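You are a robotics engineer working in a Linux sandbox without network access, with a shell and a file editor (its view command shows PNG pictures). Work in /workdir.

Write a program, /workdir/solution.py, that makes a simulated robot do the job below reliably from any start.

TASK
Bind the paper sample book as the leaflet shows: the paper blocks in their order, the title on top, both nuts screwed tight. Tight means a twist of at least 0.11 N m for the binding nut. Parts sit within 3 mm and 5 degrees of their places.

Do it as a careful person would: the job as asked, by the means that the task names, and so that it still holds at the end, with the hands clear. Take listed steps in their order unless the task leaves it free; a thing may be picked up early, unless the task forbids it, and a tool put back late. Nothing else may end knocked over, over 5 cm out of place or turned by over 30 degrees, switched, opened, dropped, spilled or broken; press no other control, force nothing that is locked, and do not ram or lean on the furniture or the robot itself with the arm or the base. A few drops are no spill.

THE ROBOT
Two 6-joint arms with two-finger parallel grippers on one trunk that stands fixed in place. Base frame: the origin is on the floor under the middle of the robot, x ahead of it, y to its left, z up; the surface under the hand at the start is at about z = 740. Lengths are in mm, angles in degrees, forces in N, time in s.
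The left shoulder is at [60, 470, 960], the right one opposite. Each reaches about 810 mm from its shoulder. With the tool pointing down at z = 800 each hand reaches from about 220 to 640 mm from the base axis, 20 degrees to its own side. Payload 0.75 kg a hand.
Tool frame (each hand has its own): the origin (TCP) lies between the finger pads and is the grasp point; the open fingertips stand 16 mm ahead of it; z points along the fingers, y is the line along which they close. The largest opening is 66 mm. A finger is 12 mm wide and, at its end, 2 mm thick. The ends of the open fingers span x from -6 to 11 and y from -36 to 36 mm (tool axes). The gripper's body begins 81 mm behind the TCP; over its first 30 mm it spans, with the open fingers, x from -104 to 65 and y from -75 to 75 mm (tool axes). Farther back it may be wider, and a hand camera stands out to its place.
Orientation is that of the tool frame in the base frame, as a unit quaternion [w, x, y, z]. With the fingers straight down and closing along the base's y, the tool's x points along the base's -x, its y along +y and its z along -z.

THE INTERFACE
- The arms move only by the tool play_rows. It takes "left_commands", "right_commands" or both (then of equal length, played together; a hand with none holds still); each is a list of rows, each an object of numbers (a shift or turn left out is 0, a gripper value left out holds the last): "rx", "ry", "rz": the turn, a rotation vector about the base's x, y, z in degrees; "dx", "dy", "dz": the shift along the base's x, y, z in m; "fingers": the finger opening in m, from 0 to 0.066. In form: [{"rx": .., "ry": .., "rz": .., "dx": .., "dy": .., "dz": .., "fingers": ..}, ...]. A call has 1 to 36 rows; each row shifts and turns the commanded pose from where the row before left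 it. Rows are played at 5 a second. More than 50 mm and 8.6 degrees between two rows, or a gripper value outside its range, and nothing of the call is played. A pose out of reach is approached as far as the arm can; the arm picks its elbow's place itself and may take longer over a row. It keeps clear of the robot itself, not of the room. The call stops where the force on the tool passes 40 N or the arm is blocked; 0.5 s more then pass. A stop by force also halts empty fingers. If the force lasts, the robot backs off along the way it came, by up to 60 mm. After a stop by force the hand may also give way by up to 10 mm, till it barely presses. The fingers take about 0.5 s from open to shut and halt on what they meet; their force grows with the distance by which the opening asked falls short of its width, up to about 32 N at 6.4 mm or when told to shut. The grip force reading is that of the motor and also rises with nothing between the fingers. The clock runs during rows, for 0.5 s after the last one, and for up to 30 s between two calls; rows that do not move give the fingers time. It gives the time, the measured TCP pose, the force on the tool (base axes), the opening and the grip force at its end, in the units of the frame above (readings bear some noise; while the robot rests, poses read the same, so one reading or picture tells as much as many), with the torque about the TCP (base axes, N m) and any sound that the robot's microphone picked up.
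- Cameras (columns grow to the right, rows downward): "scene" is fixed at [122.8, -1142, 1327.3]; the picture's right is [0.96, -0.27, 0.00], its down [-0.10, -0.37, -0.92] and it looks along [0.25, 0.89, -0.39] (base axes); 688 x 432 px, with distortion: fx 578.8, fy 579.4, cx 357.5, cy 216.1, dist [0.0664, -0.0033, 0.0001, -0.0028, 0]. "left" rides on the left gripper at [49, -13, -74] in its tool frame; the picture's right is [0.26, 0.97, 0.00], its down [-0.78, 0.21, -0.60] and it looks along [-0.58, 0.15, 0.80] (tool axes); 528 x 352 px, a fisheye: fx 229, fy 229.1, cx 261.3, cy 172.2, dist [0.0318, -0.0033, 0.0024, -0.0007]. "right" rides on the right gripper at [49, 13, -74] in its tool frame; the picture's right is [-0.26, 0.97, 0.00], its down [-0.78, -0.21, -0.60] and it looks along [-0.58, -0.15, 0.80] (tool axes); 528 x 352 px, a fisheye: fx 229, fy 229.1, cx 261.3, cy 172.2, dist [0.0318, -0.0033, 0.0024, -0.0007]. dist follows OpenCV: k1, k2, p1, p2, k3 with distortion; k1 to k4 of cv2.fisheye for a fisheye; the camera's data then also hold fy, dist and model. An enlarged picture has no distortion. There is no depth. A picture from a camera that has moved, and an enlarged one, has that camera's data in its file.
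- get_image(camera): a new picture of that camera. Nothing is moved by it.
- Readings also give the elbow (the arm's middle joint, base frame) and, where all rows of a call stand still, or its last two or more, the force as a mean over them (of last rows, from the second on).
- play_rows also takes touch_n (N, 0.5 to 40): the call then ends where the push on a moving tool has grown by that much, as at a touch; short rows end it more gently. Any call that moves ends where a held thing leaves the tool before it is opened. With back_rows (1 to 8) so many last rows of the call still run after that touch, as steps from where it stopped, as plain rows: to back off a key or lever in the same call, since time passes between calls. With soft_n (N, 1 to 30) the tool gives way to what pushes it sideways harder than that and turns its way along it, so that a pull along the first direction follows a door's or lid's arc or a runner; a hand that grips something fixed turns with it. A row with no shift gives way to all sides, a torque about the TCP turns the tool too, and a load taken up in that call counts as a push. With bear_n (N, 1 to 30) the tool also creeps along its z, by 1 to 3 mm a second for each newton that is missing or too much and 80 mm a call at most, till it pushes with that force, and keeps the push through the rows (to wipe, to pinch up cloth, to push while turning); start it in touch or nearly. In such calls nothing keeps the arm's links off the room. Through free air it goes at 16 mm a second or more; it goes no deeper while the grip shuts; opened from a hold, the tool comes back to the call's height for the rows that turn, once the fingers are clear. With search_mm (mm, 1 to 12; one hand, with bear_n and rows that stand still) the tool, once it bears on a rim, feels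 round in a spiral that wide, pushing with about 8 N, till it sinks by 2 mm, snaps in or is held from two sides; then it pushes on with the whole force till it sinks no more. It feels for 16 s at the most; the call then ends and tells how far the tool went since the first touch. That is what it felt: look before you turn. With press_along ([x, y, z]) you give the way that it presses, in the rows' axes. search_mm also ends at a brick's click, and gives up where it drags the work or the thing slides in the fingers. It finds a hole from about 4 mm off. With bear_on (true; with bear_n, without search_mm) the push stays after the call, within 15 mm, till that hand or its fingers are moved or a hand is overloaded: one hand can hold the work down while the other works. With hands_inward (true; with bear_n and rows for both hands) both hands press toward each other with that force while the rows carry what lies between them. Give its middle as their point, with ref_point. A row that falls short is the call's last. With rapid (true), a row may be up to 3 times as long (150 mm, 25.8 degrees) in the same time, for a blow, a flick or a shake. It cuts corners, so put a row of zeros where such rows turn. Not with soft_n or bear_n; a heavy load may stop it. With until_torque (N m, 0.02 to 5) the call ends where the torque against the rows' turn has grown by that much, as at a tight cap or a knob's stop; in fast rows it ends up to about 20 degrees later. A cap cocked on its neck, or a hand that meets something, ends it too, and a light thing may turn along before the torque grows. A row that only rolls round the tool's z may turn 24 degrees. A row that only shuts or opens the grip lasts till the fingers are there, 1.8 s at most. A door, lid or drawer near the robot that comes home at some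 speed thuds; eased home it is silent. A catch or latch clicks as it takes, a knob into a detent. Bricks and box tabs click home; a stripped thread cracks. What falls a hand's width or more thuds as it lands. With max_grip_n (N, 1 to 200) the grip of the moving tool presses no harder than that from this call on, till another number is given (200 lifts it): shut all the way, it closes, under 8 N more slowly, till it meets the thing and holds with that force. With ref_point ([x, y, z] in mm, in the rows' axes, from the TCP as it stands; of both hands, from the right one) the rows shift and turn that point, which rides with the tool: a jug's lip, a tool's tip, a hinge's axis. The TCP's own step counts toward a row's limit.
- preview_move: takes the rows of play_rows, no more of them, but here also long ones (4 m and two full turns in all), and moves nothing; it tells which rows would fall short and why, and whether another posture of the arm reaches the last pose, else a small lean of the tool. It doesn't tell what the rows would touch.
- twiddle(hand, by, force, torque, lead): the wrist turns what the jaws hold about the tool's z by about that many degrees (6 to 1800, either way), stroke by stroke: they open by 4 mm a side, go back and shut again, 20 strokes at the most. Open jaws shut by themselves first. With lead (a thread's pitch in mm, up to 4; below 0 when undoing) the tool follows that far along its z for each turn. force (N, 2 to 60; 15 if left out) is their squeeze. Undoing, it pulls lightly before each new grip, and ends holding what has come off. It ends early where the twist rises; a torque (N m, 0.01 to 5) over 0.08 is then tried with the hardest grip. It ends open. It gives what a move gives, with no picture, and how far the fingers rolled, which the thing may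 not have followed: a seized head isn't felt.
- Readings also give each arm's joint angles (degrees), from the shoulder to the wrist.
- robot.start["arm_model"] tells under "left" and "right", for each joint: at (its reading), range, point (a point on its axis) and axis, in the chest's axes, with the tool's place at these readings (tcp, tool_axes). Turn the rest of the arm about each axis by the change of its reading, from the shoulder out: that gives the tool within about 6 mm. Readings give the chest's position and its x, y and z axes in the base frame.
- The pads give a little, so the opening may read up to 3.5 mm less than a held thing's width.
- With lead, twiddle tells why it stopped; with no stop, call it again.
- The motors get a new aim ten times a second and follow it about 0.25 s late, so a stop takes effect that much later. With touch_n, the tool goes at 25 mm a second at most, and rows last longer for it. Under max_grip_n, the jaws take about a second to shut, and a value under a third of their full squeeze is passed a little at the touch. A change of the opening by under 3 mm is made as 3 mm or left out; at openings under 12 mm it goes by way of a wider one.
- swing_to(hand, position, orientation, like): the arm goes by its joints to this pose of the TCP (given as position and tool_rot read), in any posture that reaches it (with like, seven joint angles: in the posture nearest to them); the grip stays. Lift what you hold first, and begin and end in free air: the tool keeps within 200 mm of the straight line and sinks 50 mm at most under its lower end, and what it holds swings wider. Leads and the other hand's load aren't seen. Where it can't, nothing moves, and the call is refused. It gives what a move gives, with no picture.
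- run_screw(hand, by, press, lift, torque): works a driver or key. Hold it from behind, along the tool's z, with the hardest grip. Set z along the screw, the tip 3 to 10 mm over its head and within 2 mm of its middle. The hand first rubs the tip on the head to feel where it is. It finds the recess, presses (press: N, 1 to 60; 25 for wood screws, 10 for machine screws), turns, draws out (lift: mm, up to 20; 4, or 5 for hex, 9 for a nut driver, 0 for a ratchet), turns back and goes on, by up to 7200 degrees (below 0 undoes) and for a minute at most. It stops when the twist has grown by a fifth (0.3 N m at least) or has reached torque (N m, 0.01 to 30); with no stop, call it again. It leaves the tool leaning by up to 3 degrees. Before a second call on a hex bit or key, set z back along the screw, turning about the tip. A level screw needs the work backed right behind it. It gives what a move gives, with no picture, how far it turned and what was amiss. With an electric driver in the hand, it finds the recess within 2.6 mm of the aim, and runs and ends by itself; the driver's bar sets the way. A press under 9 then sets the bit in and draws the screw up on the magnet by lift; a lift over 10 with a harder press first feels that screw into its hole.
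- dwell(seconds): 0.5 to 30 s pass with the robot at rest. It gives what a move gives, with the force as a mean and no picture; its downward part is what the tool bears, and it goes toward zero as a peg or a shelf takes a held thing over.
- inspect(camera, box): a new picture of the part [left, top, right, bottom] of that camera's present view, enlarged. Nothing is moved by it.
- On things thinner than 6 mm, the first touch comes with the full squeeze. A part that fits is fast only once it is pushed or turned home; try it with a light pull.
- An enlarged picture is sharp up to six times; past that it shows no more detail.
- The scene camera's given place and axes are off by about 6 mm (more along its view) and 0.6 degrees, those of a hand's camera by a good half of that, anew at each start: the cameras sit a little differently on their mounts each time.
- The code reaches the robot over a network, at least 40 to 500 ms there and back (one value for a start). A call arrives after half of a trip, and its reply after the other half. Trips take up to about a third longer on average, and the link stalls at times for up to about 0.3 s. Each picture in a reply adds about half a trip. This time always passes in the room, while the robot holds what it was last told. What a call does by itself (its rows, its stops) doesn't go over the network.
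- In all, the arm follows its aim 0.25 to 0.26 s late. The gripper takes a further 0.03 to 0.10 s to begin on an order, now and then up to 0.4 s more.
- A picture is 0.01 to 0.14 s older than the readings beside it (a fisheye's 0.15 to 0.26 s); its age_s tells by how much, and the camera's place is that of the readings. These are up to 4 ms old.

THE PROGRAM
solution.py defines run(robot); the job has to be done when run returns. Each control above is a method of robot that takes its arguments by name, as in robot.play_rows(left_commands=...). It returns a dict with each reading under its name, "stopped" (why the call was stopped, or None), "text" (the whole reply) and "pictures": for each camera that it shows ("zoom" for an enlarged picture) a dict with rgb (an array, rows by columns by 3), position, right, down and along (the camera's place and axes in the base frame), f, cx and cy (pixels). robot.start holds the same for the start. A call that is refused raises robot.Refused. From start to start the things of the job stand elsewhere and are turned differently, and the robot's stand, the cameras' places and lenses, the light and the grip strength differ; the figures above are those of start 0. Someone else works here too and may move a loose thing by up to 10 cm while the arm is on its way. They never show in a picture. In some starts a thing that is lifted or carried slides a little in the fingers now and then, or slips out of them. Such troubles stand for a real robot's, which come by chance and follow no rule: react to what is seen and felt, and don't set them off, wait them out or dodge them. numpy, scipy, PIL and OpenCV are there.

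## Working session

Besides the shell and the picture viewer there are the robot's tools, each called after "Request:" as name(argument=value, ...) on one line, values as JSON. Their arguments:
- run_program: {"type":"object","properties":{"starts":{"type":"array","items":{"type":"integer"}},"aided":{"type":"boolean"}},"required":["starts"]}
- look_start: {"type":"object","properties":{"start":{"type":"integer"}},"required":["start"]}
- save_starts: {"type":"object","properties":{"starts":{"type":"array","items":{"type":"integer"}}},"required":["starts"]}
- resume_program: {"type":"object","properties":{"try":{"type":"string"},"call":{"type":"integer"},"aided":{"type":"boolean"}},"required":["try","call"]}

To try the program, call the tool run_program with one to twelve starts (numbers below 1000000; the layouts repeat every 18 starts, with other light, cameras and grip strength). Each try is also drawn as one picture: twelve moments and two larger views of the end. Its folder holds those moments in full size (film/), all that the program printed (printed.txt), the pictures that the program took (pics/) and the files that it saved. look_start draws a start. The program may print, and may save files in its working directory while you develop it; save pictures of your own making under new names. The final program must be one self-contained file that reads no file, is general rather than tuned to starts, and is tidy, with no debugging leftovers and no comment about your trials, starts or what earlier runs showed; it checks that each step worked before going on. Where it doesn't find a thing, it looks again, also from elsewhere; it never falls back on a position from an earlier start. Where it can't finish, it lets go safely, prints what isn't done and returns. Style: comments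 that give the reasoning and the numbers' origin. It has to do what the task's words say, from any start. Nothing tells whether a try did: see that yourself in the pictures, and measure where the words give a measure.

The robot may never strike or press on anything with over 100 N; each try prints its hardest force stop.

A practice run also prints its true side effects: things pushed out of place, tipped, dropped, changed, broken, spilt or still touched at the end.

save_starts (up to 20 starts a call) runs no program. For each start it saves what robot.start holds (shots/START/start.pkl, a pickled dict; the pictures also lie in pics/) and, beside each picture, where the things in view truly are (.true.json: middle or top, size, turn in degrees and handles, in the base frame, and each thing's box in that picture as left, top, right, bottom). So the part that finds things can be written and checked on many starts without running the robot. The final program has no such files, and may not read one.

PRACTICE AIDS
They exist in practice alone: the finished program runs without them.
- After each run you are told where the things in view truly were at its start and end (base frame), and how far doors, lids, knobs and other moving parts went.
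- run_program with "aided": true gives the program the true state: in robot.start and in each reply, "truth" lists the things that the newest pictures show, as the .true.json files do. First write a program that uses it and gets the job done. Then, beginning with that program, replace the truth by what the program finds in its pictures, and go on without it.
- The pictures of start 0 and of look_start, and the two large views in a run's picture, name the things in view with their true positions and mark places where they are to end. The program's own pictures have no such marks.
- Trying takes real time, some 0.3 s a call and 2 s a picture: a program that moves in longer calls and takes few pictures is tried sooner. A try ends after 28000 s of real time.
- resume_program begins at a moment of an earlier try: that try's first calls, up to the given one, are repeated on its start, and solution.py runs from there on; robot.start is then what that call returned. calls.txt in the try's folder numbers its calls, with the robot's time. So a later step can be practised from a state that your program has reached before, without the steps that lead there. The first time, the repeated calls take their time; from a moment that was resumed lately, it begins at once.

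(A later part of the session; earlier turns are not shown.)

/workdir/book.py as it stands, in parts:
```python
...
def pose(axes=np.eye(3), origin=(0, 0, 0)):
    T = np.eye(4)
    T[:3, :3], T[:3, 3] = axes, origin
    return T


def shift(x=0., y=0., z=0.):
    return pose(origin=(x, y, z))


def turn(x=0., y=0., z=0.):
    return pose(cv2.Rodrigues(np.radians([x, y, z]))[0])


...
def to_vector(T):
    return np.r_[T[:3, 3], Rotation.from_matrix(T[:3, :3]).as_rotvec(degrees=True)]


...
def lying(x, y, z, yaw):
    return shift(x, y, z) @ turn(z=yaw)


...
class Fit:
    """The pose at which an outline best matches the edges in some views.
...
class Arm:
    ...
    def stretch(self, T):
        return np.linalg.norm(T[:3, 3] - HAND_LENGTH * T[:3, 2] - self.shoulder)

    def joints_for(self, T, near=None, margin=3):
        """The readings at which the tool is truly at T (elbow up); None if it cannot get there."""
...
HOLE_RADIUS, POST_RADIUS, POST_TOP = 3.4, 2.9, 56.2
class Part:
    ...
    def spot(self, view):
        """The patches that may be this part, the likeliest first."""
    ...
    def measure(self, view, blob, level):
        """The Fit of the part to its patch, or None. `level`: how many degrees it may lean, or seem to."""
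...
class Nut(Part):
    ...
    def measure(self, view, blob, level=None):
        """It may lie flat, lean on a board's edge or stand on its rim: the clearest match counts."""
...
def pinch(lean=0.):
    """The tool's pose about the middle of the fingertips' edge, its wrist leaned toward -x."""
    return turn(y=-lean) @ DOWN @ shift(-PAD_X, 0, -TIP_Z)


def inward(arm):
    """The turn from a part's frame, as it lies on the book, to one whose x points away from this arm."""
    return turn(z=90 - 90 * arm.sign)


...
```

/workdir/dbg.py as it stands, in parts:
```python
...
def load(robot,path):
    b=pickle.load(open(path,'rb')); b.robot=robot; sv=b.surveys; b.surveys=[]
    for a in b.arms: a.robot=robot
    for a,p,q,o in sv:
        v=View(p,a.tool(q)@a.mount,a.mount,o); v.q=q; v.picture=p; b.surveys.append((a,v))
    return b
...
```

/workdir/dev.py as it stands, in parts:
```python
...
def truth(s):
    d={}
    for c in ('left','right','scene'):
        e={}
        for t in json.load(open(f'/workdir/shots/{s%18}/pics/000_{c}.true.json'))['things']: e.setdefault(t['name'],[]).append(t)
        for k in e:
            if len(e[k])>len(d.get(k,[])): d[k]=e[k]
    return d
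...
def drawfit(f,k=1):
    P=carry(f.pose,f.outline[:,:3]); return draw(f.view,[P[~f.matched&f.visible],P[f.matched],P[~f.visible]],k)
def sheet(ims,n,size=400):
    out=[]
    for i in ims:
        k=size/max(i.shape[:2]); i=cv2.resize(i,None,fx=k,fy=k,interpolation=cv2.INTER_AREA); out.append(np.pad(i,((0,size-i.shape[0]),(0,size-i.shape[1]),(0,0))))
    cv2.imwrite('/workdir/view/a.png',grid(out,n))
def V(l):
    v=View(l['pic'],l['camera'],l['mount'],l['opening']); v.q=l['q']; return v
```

```bash
cd /workdir && cat d13.py; cat dev.py | head -80; ls runs/041_start17; tail -40 runs/041_start15/out.txt | cut -c1-330; cat runs/041_start11/out.txt | cut -c1-250 | tail -32
```

```text
from dev import *
import glob
run=sys.argv[1]; D=pickle.load(open(run+'/log.pkl','rb')); L=D['log']
a,b=int(sys.argv[2]),int(sys.argv[3])
print(len(L))
ims=[]
for k in list(range(len(L)))[a:b if b else None]:
    l=L[k]; im=draw(V(l),mask=True); cv2.putText(im,f"{k} {l['side']} {l['tag']}",(5,20),0,.7,(0,0,255),2); ims.append(im)
sheet(ims,int(sys.argv[4]) if len(sys.argv)>4 else 4,int(sys.argv[5]) if len(sys.argv)>5 else 360)
import pickle,json,sys,time
sys.path.insert(0,'/workdir')
from plot import grid,plot
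from book import *
np.set_printoptions(precision=2,suppress=True,linewidth=200)
class Fake:
    def __init__(s,st): s.start=st
def truth(s):
    d={}
    for c in ('left','right','scene'):
        e={}
        for t in json.load(open(f'/workdir/shots/{s%18}/pics/000_{c}.true.json'))['things']: e.setdefault(t['name'],[]).append(t)
        for k in e:
            if len(e[k])>len(d.get(k,[])): d[k]=e[k]
    return d
def view_of(a,l):
    v=View(l['pic'],a.tool(l['q'])@a.mount,a.mount,l['opening']); v.q=l['q']; return v
def draw(v,pts=(),k=1,cols=((0,0,255),(0,255,0),(255,0,0)),mask=False):
    im=v.rgb[:,:,::-1].copy()
    if mask: im[v.clear==0]=im[v.clear==0]//2+np.uint8([60,0,0])
    im=cv2.resize(im,None,fx=k,fy=k,interpolation=cv2.INTER_CUBIC)
    for P,c in zip(pts,cols):
        if len(P):
            for u in v.pixels(P):
                if abs(u).max()<5000: cv2.circle(im,tuple(int(x) for x in (u+.5)*k),1,c,-1)
    return im
def drawfit(f,k=1):
    P=carry(f.pose,f.outline[:,:3]); return draw(f.view,[P[~f.matched&f.visible],P[f.matched],P[~f.visible]],k)
def sheet(ims,n,size=400):
    out=[]
    for i in ims:
        k=size/max(i.shape[:2]); i=cv2.resize(i,None,fx=k,fy=k,interpolation=cv2.INTER_AREA); out.append(np.pad(i,((0,size-i.shape[0]),(0,size-i.shape[1]),(0,0))))
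    cv2.imwrite('/workdir/view/a.png',grid(out,n))
def V(l):
    v=View(l['pic'],l['camera'],l['mount'],l['opening']); v.q=l['q']; return v
calls.txt
film
film.png
log.pkl
out.txt
pics
printed.txt
s0.pkl
solution.py
 0.000/1, 0.030/1, 0.000/1, 0.000/1, -0.010/1, 0.000/1,  round [372.88 -54.99   4.07] miss [-1.69  0.08 -1.06]
 0.020/1, 0.030/1, 0.000/1, 0.030/1, 0.000/1, 0.010/1,  round [372.56 -55.38   1.83] miss [-1.03  1.13 -0.86]
 0.000/1, -0.010/1, 0.030/1, 0.046/5,  round [372.52 -55.43   0.86] miss [-0.83  0.35 -0.3 ]
 0.032/5 0.016/5 0.020/5 0.016/5 g26,  round [372.75 -55.39   0.46] miss [-1.    0.04 -0.06]
 0.040/5 0.018/5 0.044/5 0.020/5 g26,  round [372.82 -55.51   0.56] miss [-0.97  0.49  0.11]
 0.020/5 0.032/5 0.018/5 0.046/5 g26,  round [372.1  -56.01  -0.03] miss [-0.72  0.97  0.07]
 0.036/5 0.036/5 0.056/5 0.070/5 g26,  round [372.65 -55.57  -0.9 ] miss [-0.24  0.77  0.53]
 0.094/5 0.096/5 0.102/5 0.090/5 g26,  round [372.47 -55.8   -0.82] miss [-0.91  0.99  0.5 ]
 0.108/5 0.136/5 g26,  round [372.43 -56.35  -0.95] miss [-1.07  1.51 -0.73]
 0.142/5 g26,  round [372.63 -55.63  -0.4 ] miss [-0.62  0.16 -0.23]
 0.110/5   [stopped 655 play_rows: stopped in row 1 (right hand): the held thing left the tool; the commanded pose is now the measured one]
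 0.010/5 g20,  round [374.2  -56.91  -1.03] miss [-15.07  -0.47  -2.46]
  round [374.28 -55.88  -0.75] miss [-0.31 -1.33 -0.27]
 0.152/5 g26,
  proofs 3
== screwing on the second nut call 685 pic 90
  nut [462.62 251.8  752.06] [0. 0. 1.] moved [-0.11 -0.94  0.42]
  nut miss [-0.23 -0.02  0.19  0.02  0.07 -0.03] lean 0
  held [ 1.31  0.3  11.63] tilt 2.2 share 1.00 0.98
  rough [-0.12 -1.3   1.71 -0.41  0.12 -0.87] 0.99 post [ 0.05  0.03 -0.  ] 1.00
  nut depth 7.1 6/1.5 7/1.2 6/0.9 6/0.4 6/0.7 6/0.2 5/0.4 4/0.2 1/0.2 -1/0.7 -3/0.6 -5/0.6 -7/0.5 -7/0.6 -7/0.5 push 2.7
  on book [-40.42  19.32  55.34] 0.90
Traceback (most recent call last):
  File "solution.py", line 9, in run
    TAG[0]='nut%d'%(k-7) if k>6 else name.split()[2]; print('==',name,calls(),'pic',len(LOG)); step(); save(b,'s%d'%k)
                                                                                               ~~~~^^
  File "/workdir/book.py", line 1453, in add_nut
    self.tighten(arm, nut)
    ~~~~~~~~~~~~^^^^^^^^^^
  File "/workdir/book.py", line 1421, in tighten
    self.hold_book(arm.other)
    ~~~~~~~~~~~~~~^^^^^^^^^^^
  File "/workdir/book.py", line 1358, in hold_book
    self.check_book(arm)
    ~~~~~~~~~~~~~~~^^^^^
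  File "/workdir/book.py", line 1112, in check_book
    raise Trouble('the book cannot be measured')
book.Trouble: the book cannot be measured
V2 blu -1,-0,7.0/0; gre -1,-0,15.0/0; yel -1,-0,23.0/0; pin -1,-0,31.0/0; whi -1,-0,39.0/0; fro -1,-0,44.0/1; bin -40,18,57.0/45; bin 40,18,51.0/-6
END FAIL screwing on the second nut: Trouble('the book cannot be measured') call 756 real 1803
  no tips
  held change [ 0.03 -0.01 -0.01  0.07  0.02 -0.01] share 1.00
  tips [-1.15 -0.2  -0.66  0.01 -0.12 -0.25] share 0.89 0.88 vis 0.75
  lower 1.9 short 5/3.7 6/0.2 6/0.5 5/0.8 3/0.7 2/0.5 2/0.4 0/0.4 -4/1.9 -5/1.3 -5/0.2 -10/1.7 -14/1.0 -15/0.3 -15/2.6S -15/5.7S -22/5.1 -27/2.0 -27/0.6 -27/0.5 -27/0.6 -27/0.6 -27/1.0 -27/1.1 push 9.3
  gaps [-0.08  0.05] off [-0.03  0.16 -0.03  0.22] shares 0.95 0.93 [425.28   1.35 741.57   0.03  -0.02 -92.57] tilt 0.3
== threading the white block call 304 pic 50
  pick miss [-3.01  0.24 -2.25  0.08  0.17  0.08]
  load not made out 0.3357664233576642
  load not made out 0.3115942028985507
  load not made out 0.3284671532846715
  load not made out 0.40441176470588236
  pick miss [-0.7  -0.56 -1.1   0.02  0.11 -0.47]
  held change [ 0.59  0.56 -0.21  0.18 -0.16 -0.33] share 1.00
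  tips [-0.07 -0.21 -0.85  0.1  -0.02  0.02] share 0.92 0.95 vis 0.93
  lower 21.7 short 8/3.1 8/1.0 8/0.6 7/0.1 4/0.3 1/0.3 1/1.8 push 0.4
  held change [ 0.01 -0.02 -0.    0.04  0.01  0.01] share 1.00
  tips [0.11 0.08 0.36 0.01 0.03 0.1 ] share 0.95 0.97 vis 1.00
  lower 0.5 short 7/2.5 7/0.5 7/0.4 6/0.4 5/0.2 2/0.4 -2/0.9 -3/0.1 -7/1.8 -10/1.4 -11/0.6 -14/0.5 -20/0.9 -20/0.8 -20/0.3 -20/0.4 -21/0.5 push 4.4
  gaps [-0.22 -0.22] off [-0.17  0.75 -0.16  0.06] shares 0.95 0.85 [410.25  16.02 741.47   0.02  -0.02 -90.44] tilt 0.1
== threading the front cover call 378 pic 62
Traceback (most recent call last):
  File "solution.py", line 9, in run
    TAG[0]='nut%d'%(k-7) if k>6 else name.split()[2]; print('==',name,calls(),'pic',len(LOG)); step(); save(b,'s%d'%k)
                                                                                               ~~~~^^
  File "/workdir/book.py", line 1145, in add_layer
    self.check_book(self.plan_grip(part)[0])
                    ~~~~~~~~~~~~~~^^^^^^
  File "/workdir/book.py", line 1025, in plan_grip
    raise Trouble(f'the {part.name} is out of reach')
book.Trouble: the front cover is out of reach
V2 blu 0,0,7.0/0; gre 0,-1,15.0/0; yel 0,-1,23.0/0; pin 0,0,31.0/0; whi 0,0,39.0/0; fro 210,232,17.0/2; bin -314,228,13.0/88; bin 102,134,13.0/-119
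END FAIL threading the front cover: Trouble('the front cover is out of reach') call 381 real 645
```

```bash
cd /workdir && export OMP_NUM_THREADS=1 && python d13.py runs/041_start17 24 0 5 300 && cp view/a.png view/a17.png && python d13.py runs/041_start15 96 0 5 300 && cp view/a.png view/a15.png
```

```text
43
106
```

View /workdir/view/a17.png

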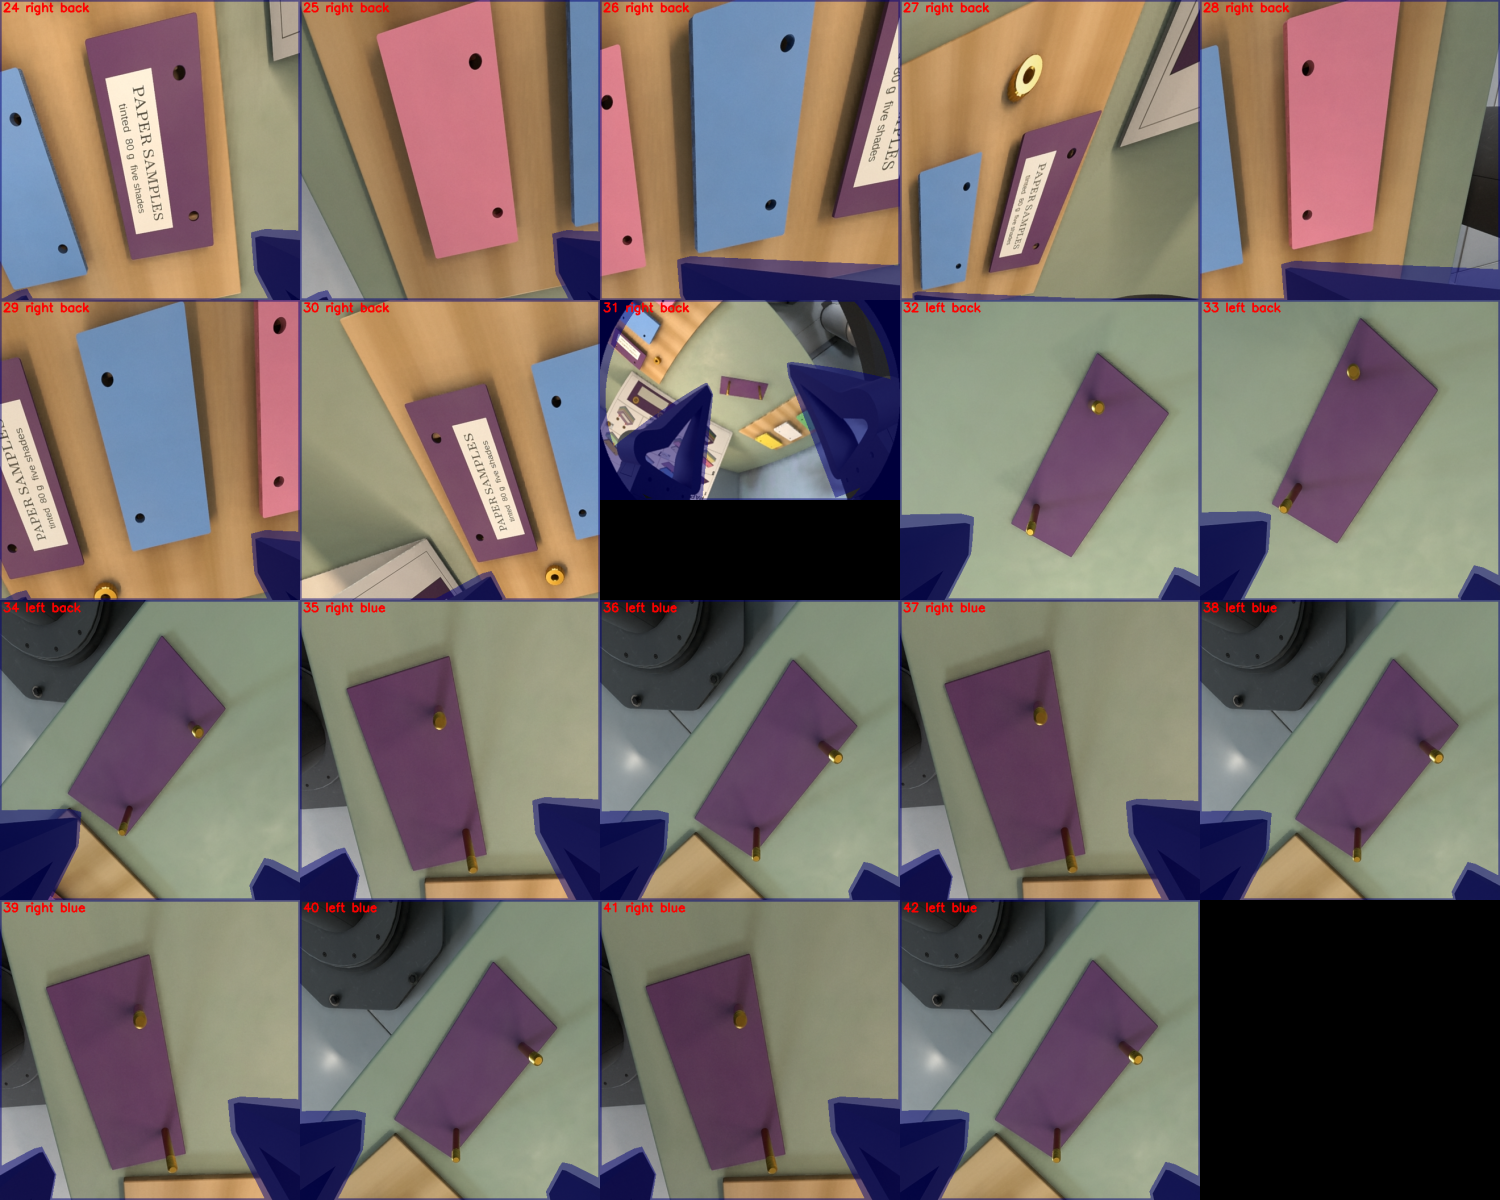

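View /workdir/view/a15.png

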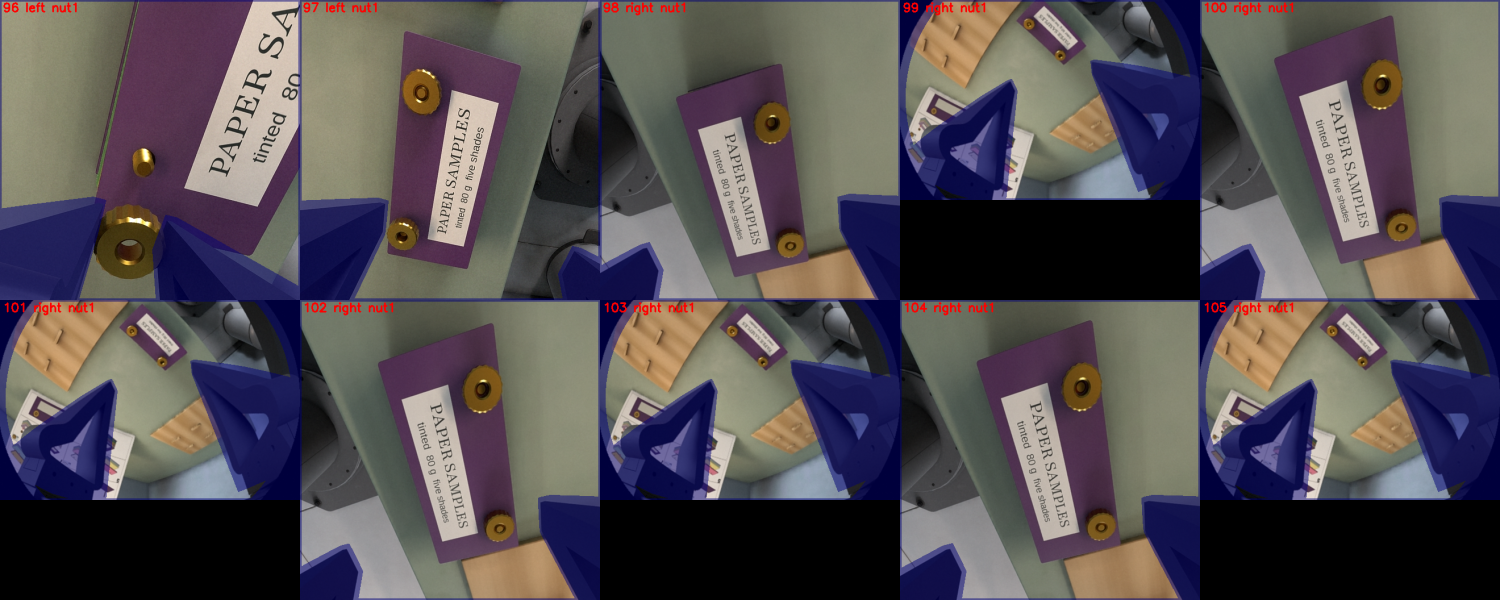

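```bash
cd /workdir && export OMP_NUM_THREADS=1 && cat > d26.py <<'E'
from dev import *
import dbg
class R: pass
def bench(run,s):
    b=pickle.load(open(f'runs/{run}/{s}.pkl','rb')); return b
D=pickle.load(open('runs/041_start17/log.pkl','rb')); L=D['log']; b=bench('041_start17','s0')
print('site',to_vector(b.site))
for k in range(32,43):
    v=V(L[k]); 
    for blob in b.book.spot(v)[:1]:
        f=b.book.measure(v,blob,1); print(k,L[k]['side'],None if f is None else (to_vector(f.pose),f.share))
print([a.offset for a in b.arms])
D=pickle.load(open('runs/041_start15/log.pkl','rb')); L=D['log']; b=bench('041_start15','s7')
b.book.nuts[1]=55.34; print(b.book.nuts,b.book.top); ims=[]
for k in (98,100,102):
    v=V(L[k]); 
    for blob in b.book.spot(v)[:1]:
        print(blob.centre,blob.length,blob.width,blob.whole,blob.yaw)
        top=np.r_[blob.centre,740+b.book.top]
        fits=[Fit(v,lying(*top[:2],740,blob.yaw+fl),b.book.outline,(8,8,8,1,1,5),5) for fl in (0,180)]
        f=max(fits,key=lambda f:f.matched.sum()); print(to_vector(f.pose),f.share,f.visible.mean()); ims.append(drawfit(f))
sheet(ims,3,600)
E
python d26.py
```

```text
site [375.  45. 740.   0.   0. -90.]
32 left (array([495.19, 150.79, 740.59,  -0.15,   0.13, 124.71]), np.float64(0.9642857142857143))
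33 left (array([495.16, 150.85, 740.67,  -0.11,   0.08, 124.68]), np.float64(0.9846938775510204))
34 left (array([367.05,  40.04, 741.1 ,   0.01,  -0.15, -78.43]), np.float64(0.9897959183673469))
35 right (array([343.47,  37.94, 740.76,   0.36,   0.17, -79.41]), np.float64(0.9846938775510204))
36 left (array([367.06,  40.2 , 740.84,  -0.07,  -0.16, -78.44]), np.float64(0.9744897959183674))
37 right (array([343.79,  37.5 , 740.7 ,   0.24,   0.13, -79.41]), np.float64(0.9897959183673469))
38 left (array([367.13,  40.2 , 740.96,  -0.05,  -0.15, -78.45]), np.float64(0.9693877551020408))
39 right (array([343.68,  37.9 , 740.53,   0.34,   0.19, -79.43]), np.float64(0.9846938775510204))
40 left (array([367.02,  40.17, 741.05,  -0.02,  -0.18, -78.43]), np.float64(0.9693877551020408))
41 right (array([343.83,  37.68, 740.54,   0.38,   0.15, -79.4 ]), np.float64(0.9897959183673469))
42 left (array([367.2 ,  39.98, 740.71,  -0.03,  -0.16, -78.45]), np.float64(0.9693877551020408))
[array([ 0.  ,  0.15,  0.08, -4.05, -0.39,  3.78]), array([-0.  ,  0.52, -0.27,  1.71,  1.53,  1.12])]
[51, 55.34] 46
[359.22 -13.34] 125.82331848144531 59.47440719604492 True 86.72950744628906
[358.01 -15.02 739.06   0.35   0.66 -93.4 ] 0.7754491017964071 1.0
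[359.01 -13.91] 125.84130096435547 59.42668533325195 True 86.633544921875
[357.97 -15.43 739.21   0.14   0.29 -93.39] 0.8143712574850299 1.0
[358.92 -13.94] 125.47319030761719 59.29745101928711 True 86.8201675415039
[357.95 -15.58 738.73   0.34   0.2  -93.41] 0.8203592814371258 1.0
```

View /workdir/view/a.png

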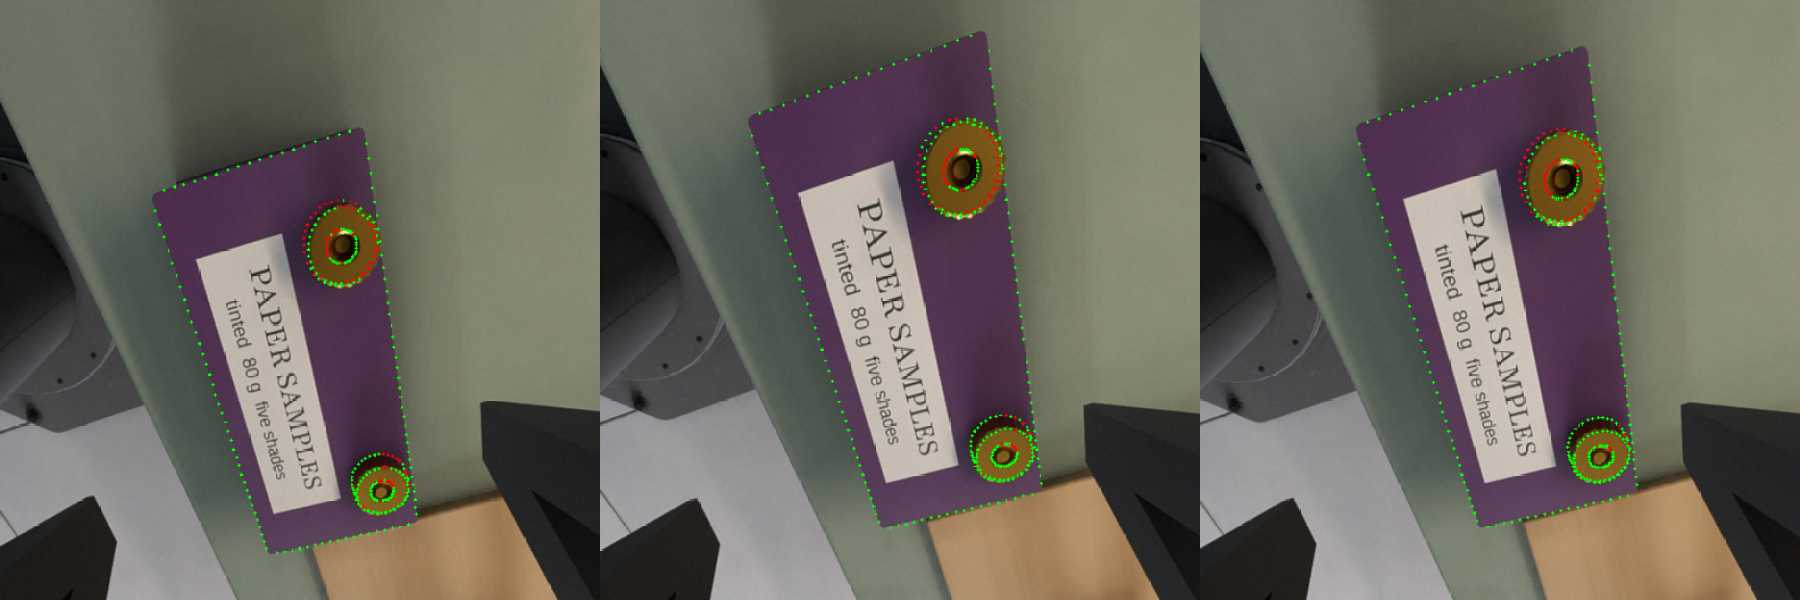

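```bash
cd /workdir && export OMP_NUM_THREADS=1 && cat > d27.py <<'E'
from dev import *
b=pickle.load(open('runs/041_start11/s5.pkl','rb'))
part=b.layers[-1]; print(to_vector(part.pose),part.seen_by.side,to_vector(b.book.pose),b.book.seen_by.side,to_vector(b.site))
arm=b.arms[1]; print(arm.limits.T)
sink=max(.5,6.5-part.thickness); over=shift(z=POST_TOP)@b.book.pose
for lean,along,roll in [(lean, 0, 0) for lean in range(0, 26, 5)] + [(25, 15, 0), (25, 15, 3), (28, 30, 5), (32, 35, 6), (32, 45, 9)]:
    grip = shift(z=-sink) @ turn(x=roll) @ inward(arm) @ shift(x=-along) @ pinch(lean)
    print(lean,along,roll,[round(arm.stretch(T)) for T in (over@grip,part.pose@grip,shift(z=45)@part.pose@grip)],[arm.joints_for(T,margin=0) for T in (over@grip,part.pose@grip)])
for s in range(18):
    t=truth(s); print(s,[(k[:5],np.round(v[0]['centre'][:2]).tolist(),round(v[0]['yaw'])) for k,v in t.items() if 'cover' in k or 'yellow' in k], [np.round(v['centre']).tolist() for v in t.get('binding nut',[])])
E
python d27.py; cat d25.py
```

```text
[ 654.59 -217.39  755.83    0.      0.    -89.62] right [410.25  16.02 741.47   0.02  -0.02 -90.44] left [425.   0. 740.   0.   0. -90.]
[[-175. -104.    2. -175. -105. -175.]
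 [ 175.   70.  178.  175.  126.  175.]]
0 0 0 [598, 645, 647] [array([ 54.  ,  64.59,  29.96,   4.8 ,  86.95, 144.35]), None]
5 0 0 [583, 638, 640] [array([ 52.93,  58.01,  43.23,   7.89,  76.32, 142.56]), None]
10 0 0 [568, 631, 633] [array([ 51.8 ,  53.64,  52.36,  11.48,  67.81, 139.87]), None]
15 0 0 [553, 626, 627] [array([ 50.64,  50.35,  59.68,  15.78,  60.3 , 136.19]), None]
20 0 0 [539, 620, 622] [array([ 49.44,  47.81,  65.87,  21.08,  53.57, 131.32]), None]
25 0 0 [525, 616, 617] [array([ 48.23,  45.88,  71.22,  27.68,  47.61, 124.99]), None]
25 15 0 [514, 612, 613] [array([ 47.13,  43.78,  75.33,  28.84,  46.14, 122.6 ]), None]
25 15 3 [507, 603, 603] [array([ 47.97,  42.59,  77.72,  26.85,  42.5 , 123.24]), None]
28 30 5 [484, 591, 592] [array([ 46.56,  39.36,  85.31,  32.76,  36.01, 115.28]), array([11.51, 67.96, 36.69, 33.69, 69.1 , 90.4 ])]
32 35 6 [469, 586, 586] [array([ 45.3 ,  37.99,  89.9 ,  42.72,  31.62, 104.32]), array([ 9.83, 66.66, 40.94, 38.91, 66.69, 84.95])]
32 45 9 [456, 575, 575] [array([ 45.26,  36.1 ,  93.92,  44.08,  27.49, 100.87]), array([ 9.  , 63.27, 48.12, 40.47, 61.5 , 80.01])]
0 [('back ', [468.0, 54.0], -54), ('yello', [503.0, 313.0], -94), ('front', [494.0, -278.0], -93), ('cover', [389.0, -269.0], -90)] [[466.0, 183.0, 753.0], [505.0, -172.0, 753.0]]
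1 [('back ', [487.0, 40.0], -125), ('yello', [591.0, 355.0], -95), ('front', [577.0, -238.0], -92), ('cover', [472.0, -229.0], -89)] [[463.0, 214.0, 750.0], [594.0, -119.0, 753.0]]
2 [('back ', [536.0, 10.0], 166), ('yello', [586.0, 332.0], -101), ('front', [584.0, -287.0], -97), ('cover', [480.0, -270.0], -94)] [[363.0, 219.0, 750.0], [563.0, -153.0, 753.0]]
3 [('back ', [473.0, 32.0], -122), ('yello', [484.0, 376.0], -84), ('front', [483.0, -274.0], -98), ('cover', [379.0, -255.0], -95)] [[528.0, 284.0, 753.0], [344.0, -175.0, 753.0]]
4 [('back ', [412.0, 30.0], -102), ('yello', [494.0, 320.0], -87), ('front', [494.0, -277.0], -92), ('cover', [389.0, -269.0], -89)] [[479.0, 193.0, 753.0], [330.0, -154.0, 753.0]]
5 [('back ', [599.0, -39.0], -14), ('yello', [633.0, 293.0], -97), ('front', [635.0, -306.0], -93), ('cover', [530.0, -295.0], -90)] [[469.0, 399.0, 753.0], [442.0, -191.0, 753.0]]
6 [('back ', [402.0, 112.0], -82), ('yello', [478.0, 420.0], -88), ('front', [475.0, -261.0], -97), ('cover', [371.0, -244.0], -94)] [[284.0, 279.0, 753.0], [397.0, -115.0, 750.0]]
7 [('back ', [472.0, 18.0], -60), ('yello', [537.0, 361.0], -93), ('front', [537.0, -266.0], -92), ('cover', [432.0, -258.0], -89)] [[416.0, 233.0, 753.0], [419.0, -367.0, 753.0]]
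8 [('back ', [522.0, 68.0], 104), ('yello', [546.0, 343.0], -92), ('front', [535.0, -210.0], -97), ('cover', [431.0, -193.0], -94)] [[298.0, 319.0, 753.0], [530.0, -80.0, 753.0]]
9 [('back ', [487.0, 67.0], 46), ('yello', [555.0, 365.0], -93), ('front', [544.0, -210.0], -93), ('cover', [439.0, -201.0], -90)] [[293.0, 288.0, 749.0], [329.0, -102.0, 753.0]]
10 [('back ', [500.0, 70.0], -154), ('yello', [586.0, 305.0], -98), ('front', [581.0, -308.0], -96), ('cover', [476.0, -292.0], -93)] [[416.0, 177.0, 749.0], [502.0, -162.0, 749.0]]
11 [('back ', [544.0, 170.0], 121), ('yello', [622.0, 446.0], -94), ('front', [642.0, -199.0], -88), ('cover', [536.0, -199.0], -85)] [[638.0, 325.0, 753.0], [544.0, -91.0, 753.0]]
12 [('back ', [423.0, 13.0], -50), ('yello', [500.0, 309.0], -93), ('front', [489.0, -326.0], -97), ('cover', [385.0, -309.0], -94)] [[332.0, 406.0, 753.0], [491.0, -196.0, 753.0]]
13 [('back ', [489.0, 122.0], 100), ('yello', [549.0, 431.0], -95), ('front', [551.0, -169.0], -92), ('cover', [445.0, -161.0], -89)] [[535.0, 270.0, 745.0], [302.0, -223.0, 753.0]]
14 [('back ', [492.0, 26.0], 167), ('yello', [543.0, 371.0], -91), ('front', [541.0, -219.0], -91), ('cover', [435.0, -213.0], -88)] [[364.0, 267.0, 753.0], [374.0, -316.0, 753.0]]
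15 [('back ', [568.0, 21.0], 85), ('yello', [570.0, 339.0], -91), ('front', [596.0, -244.0], -94), ('cover', [491.0, -232.0], -91)] [[467.0, 238.0, 753.0], [632.0, -147.0, 753.0]]
16 [('back ', [531.0, 120.0], -124), ('yello', [596.0, 379.0], -96), ('front', [592.0, -259.0], -97), ('cover', [488.0, -241.0], -94)] [[581.0, 470.0, 753.0], [459.0, -151.0, 753.0]]
17 [('back ', [485.0, 138.0], 123), ('yello', [599.0, 400.0], -94), ('front', [593.0, -191.0], -96), ('cover', [489.0, -177.0], -93)] [[338.0, 411.0, 750.0], [565.0, -92.0, 753.0]]
# kinematic dry run over all layouts
from dev import *
for s in range(18):
    st=pickle.load(open(f'shots/{s}/start.pkl','rb')); b=Job(Fake(st)); t=truth(s)
    def P(n,z): x=t[n][0]; return lying(*x['centre'][:2],z,x['yaw'])
    try:
        b.book.pose=P('back cover',740)
        for p in b.layers: p.pose=P(p.name.replace(' block',' paper block'),756)
    except KeyError as e: print(s,'missing',e); continue
    x0=min(b.layers[1].pose[0,3],b.layers[3].pose[0,3])-20
    y=np.clip(0,b.layers[3].pose[1,3]+195,1000)
    b.site=lying(x0,y,740,-90); out=[]
    arm,grip,way=b.plan_carry(); out.append('carry %s lean %.0f end %.0f'%(arm.side[0],tilt_of(grip),yaw_of(way[-1])))
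    b.book.pose=b.site; b.book.top=46; b.choose_shelves()
    for a in b.arms:
        g=b.book.pose@shift(z=35)@inward(a)@shift(x=-46)@pinch(42); q=a.joints_for(g)
        out.append('hold %s %.0f q4 %.0f %s'%(a.side[0],a.stretch(g),q[4],a.can_reach(g,shift(z=45)@g)))
    for n in t['binding nut']:
        nut=Nut(); a=b.nearest_arm(np.array(n['centre'])); r=[]
        for yaw in ((0,) if not n['tilt'] else range(0,360,90)):
            nut.pose=lying(*n['centre'],yaw)@turn(y=n['tilt']); G=b.nut_grips(a,nut)
            r.append('%d:%.0f/%.0f'%(len(G),tilt_of(G[0]),tilt_of(inv(nut.pose)@G[0])) if G else 'NONE')
        out.append('nut '+' '.join(r))
    print(s,b.site[:2,3],'; '.join(out))
```

View /workdir/runs/041_start10/film.png

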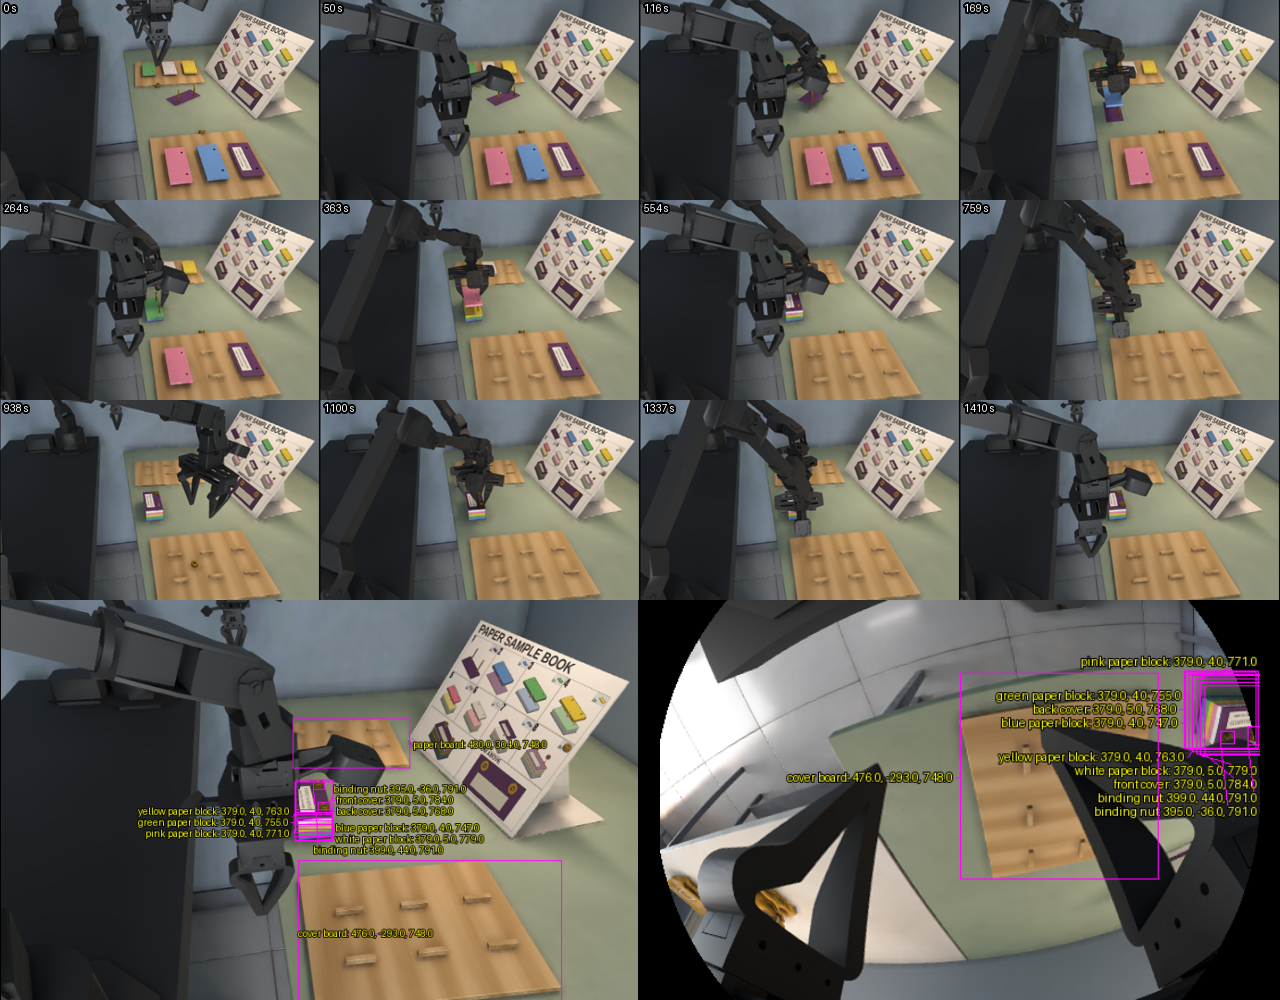

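```bash
cd /workdir && ls runs/041_start10 runs/041_start10/film; tail -3 runs/041_start10/calls.txt | cut -c1-200; ls -l --time-style=full-iso runs/041_start10/*.pkl runs/041_start15/*.pkl | awk '{print $7,$9}'; nproc; cat build.py
```

```text
runs/041_start10:
calls.txt
film
film.png
log.pkl
out.txt
pics
printed.txt
s0.pkl
s1.pkl
s2.pkl
s3.pkl
s4.pkl
s5.pkl
s6.pkl
s7.pkl
s8.pkl
solution.py

runs/041_start10/film:
00_0s.png
01_50s.png
02_116s.png
03_169s.png
04_264s.png
05_363s.png
06_554s.png
07_759s.png
08_938s.png
09_1100s.png
10_1337s.png
11_1410s.png
946 1409.0 s play_rows
947 1410.0 s play_rows
948 1410.1 s get_image
11:25:03.337763657 runs/041_start10/log.pkl
10:42:04.578268843 runs/041_start10/s0.pkl
10:43:21.091112726 runs/041_start10/s1.pkl
10:44:26.409647156 runs/041_start10/s2.pkl
10:45:28.978767113 runs/041_start10/s3.pkl
10:47:09.179745014 runs/041_start10/s4.pkl
10:48:30.599396348 runs/041_start10/s5.pkl
10:49:34.901953256 runs/041_start10/s6.pkl
11:02:54.377700124 runs/041_start10/s7.pkl
11:19:01.281746348 runs/041_start10/s8.pkl
11:09:50.489720017 runs/041_start15/log.pkl
10:42:47.401642423 runs/041_start15/s0.pkl
10:43:44.964012179 runs/041_start15/s1.pkl
10:44:58.733648701 runs/041_start15/s2.pkl
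10:46:54.950503650 runs/041_start15/s3.pkl
10:47:58.712077352 runs/041_start15/s4.pkl
10:49:16.085757088 runs/041_start15/s5.pkl
10:50:47.272380637 runs/041_start15/s6.pkl
11:07:44.455434235 runs/041_start15/s7.pkl
2
import glob,sys
src=''.join(open(f).read() for f in sorted(glob.glob('/workdir/src/[a-z]_*.py')))
open('/workdir/book.py','w').write(src)
```

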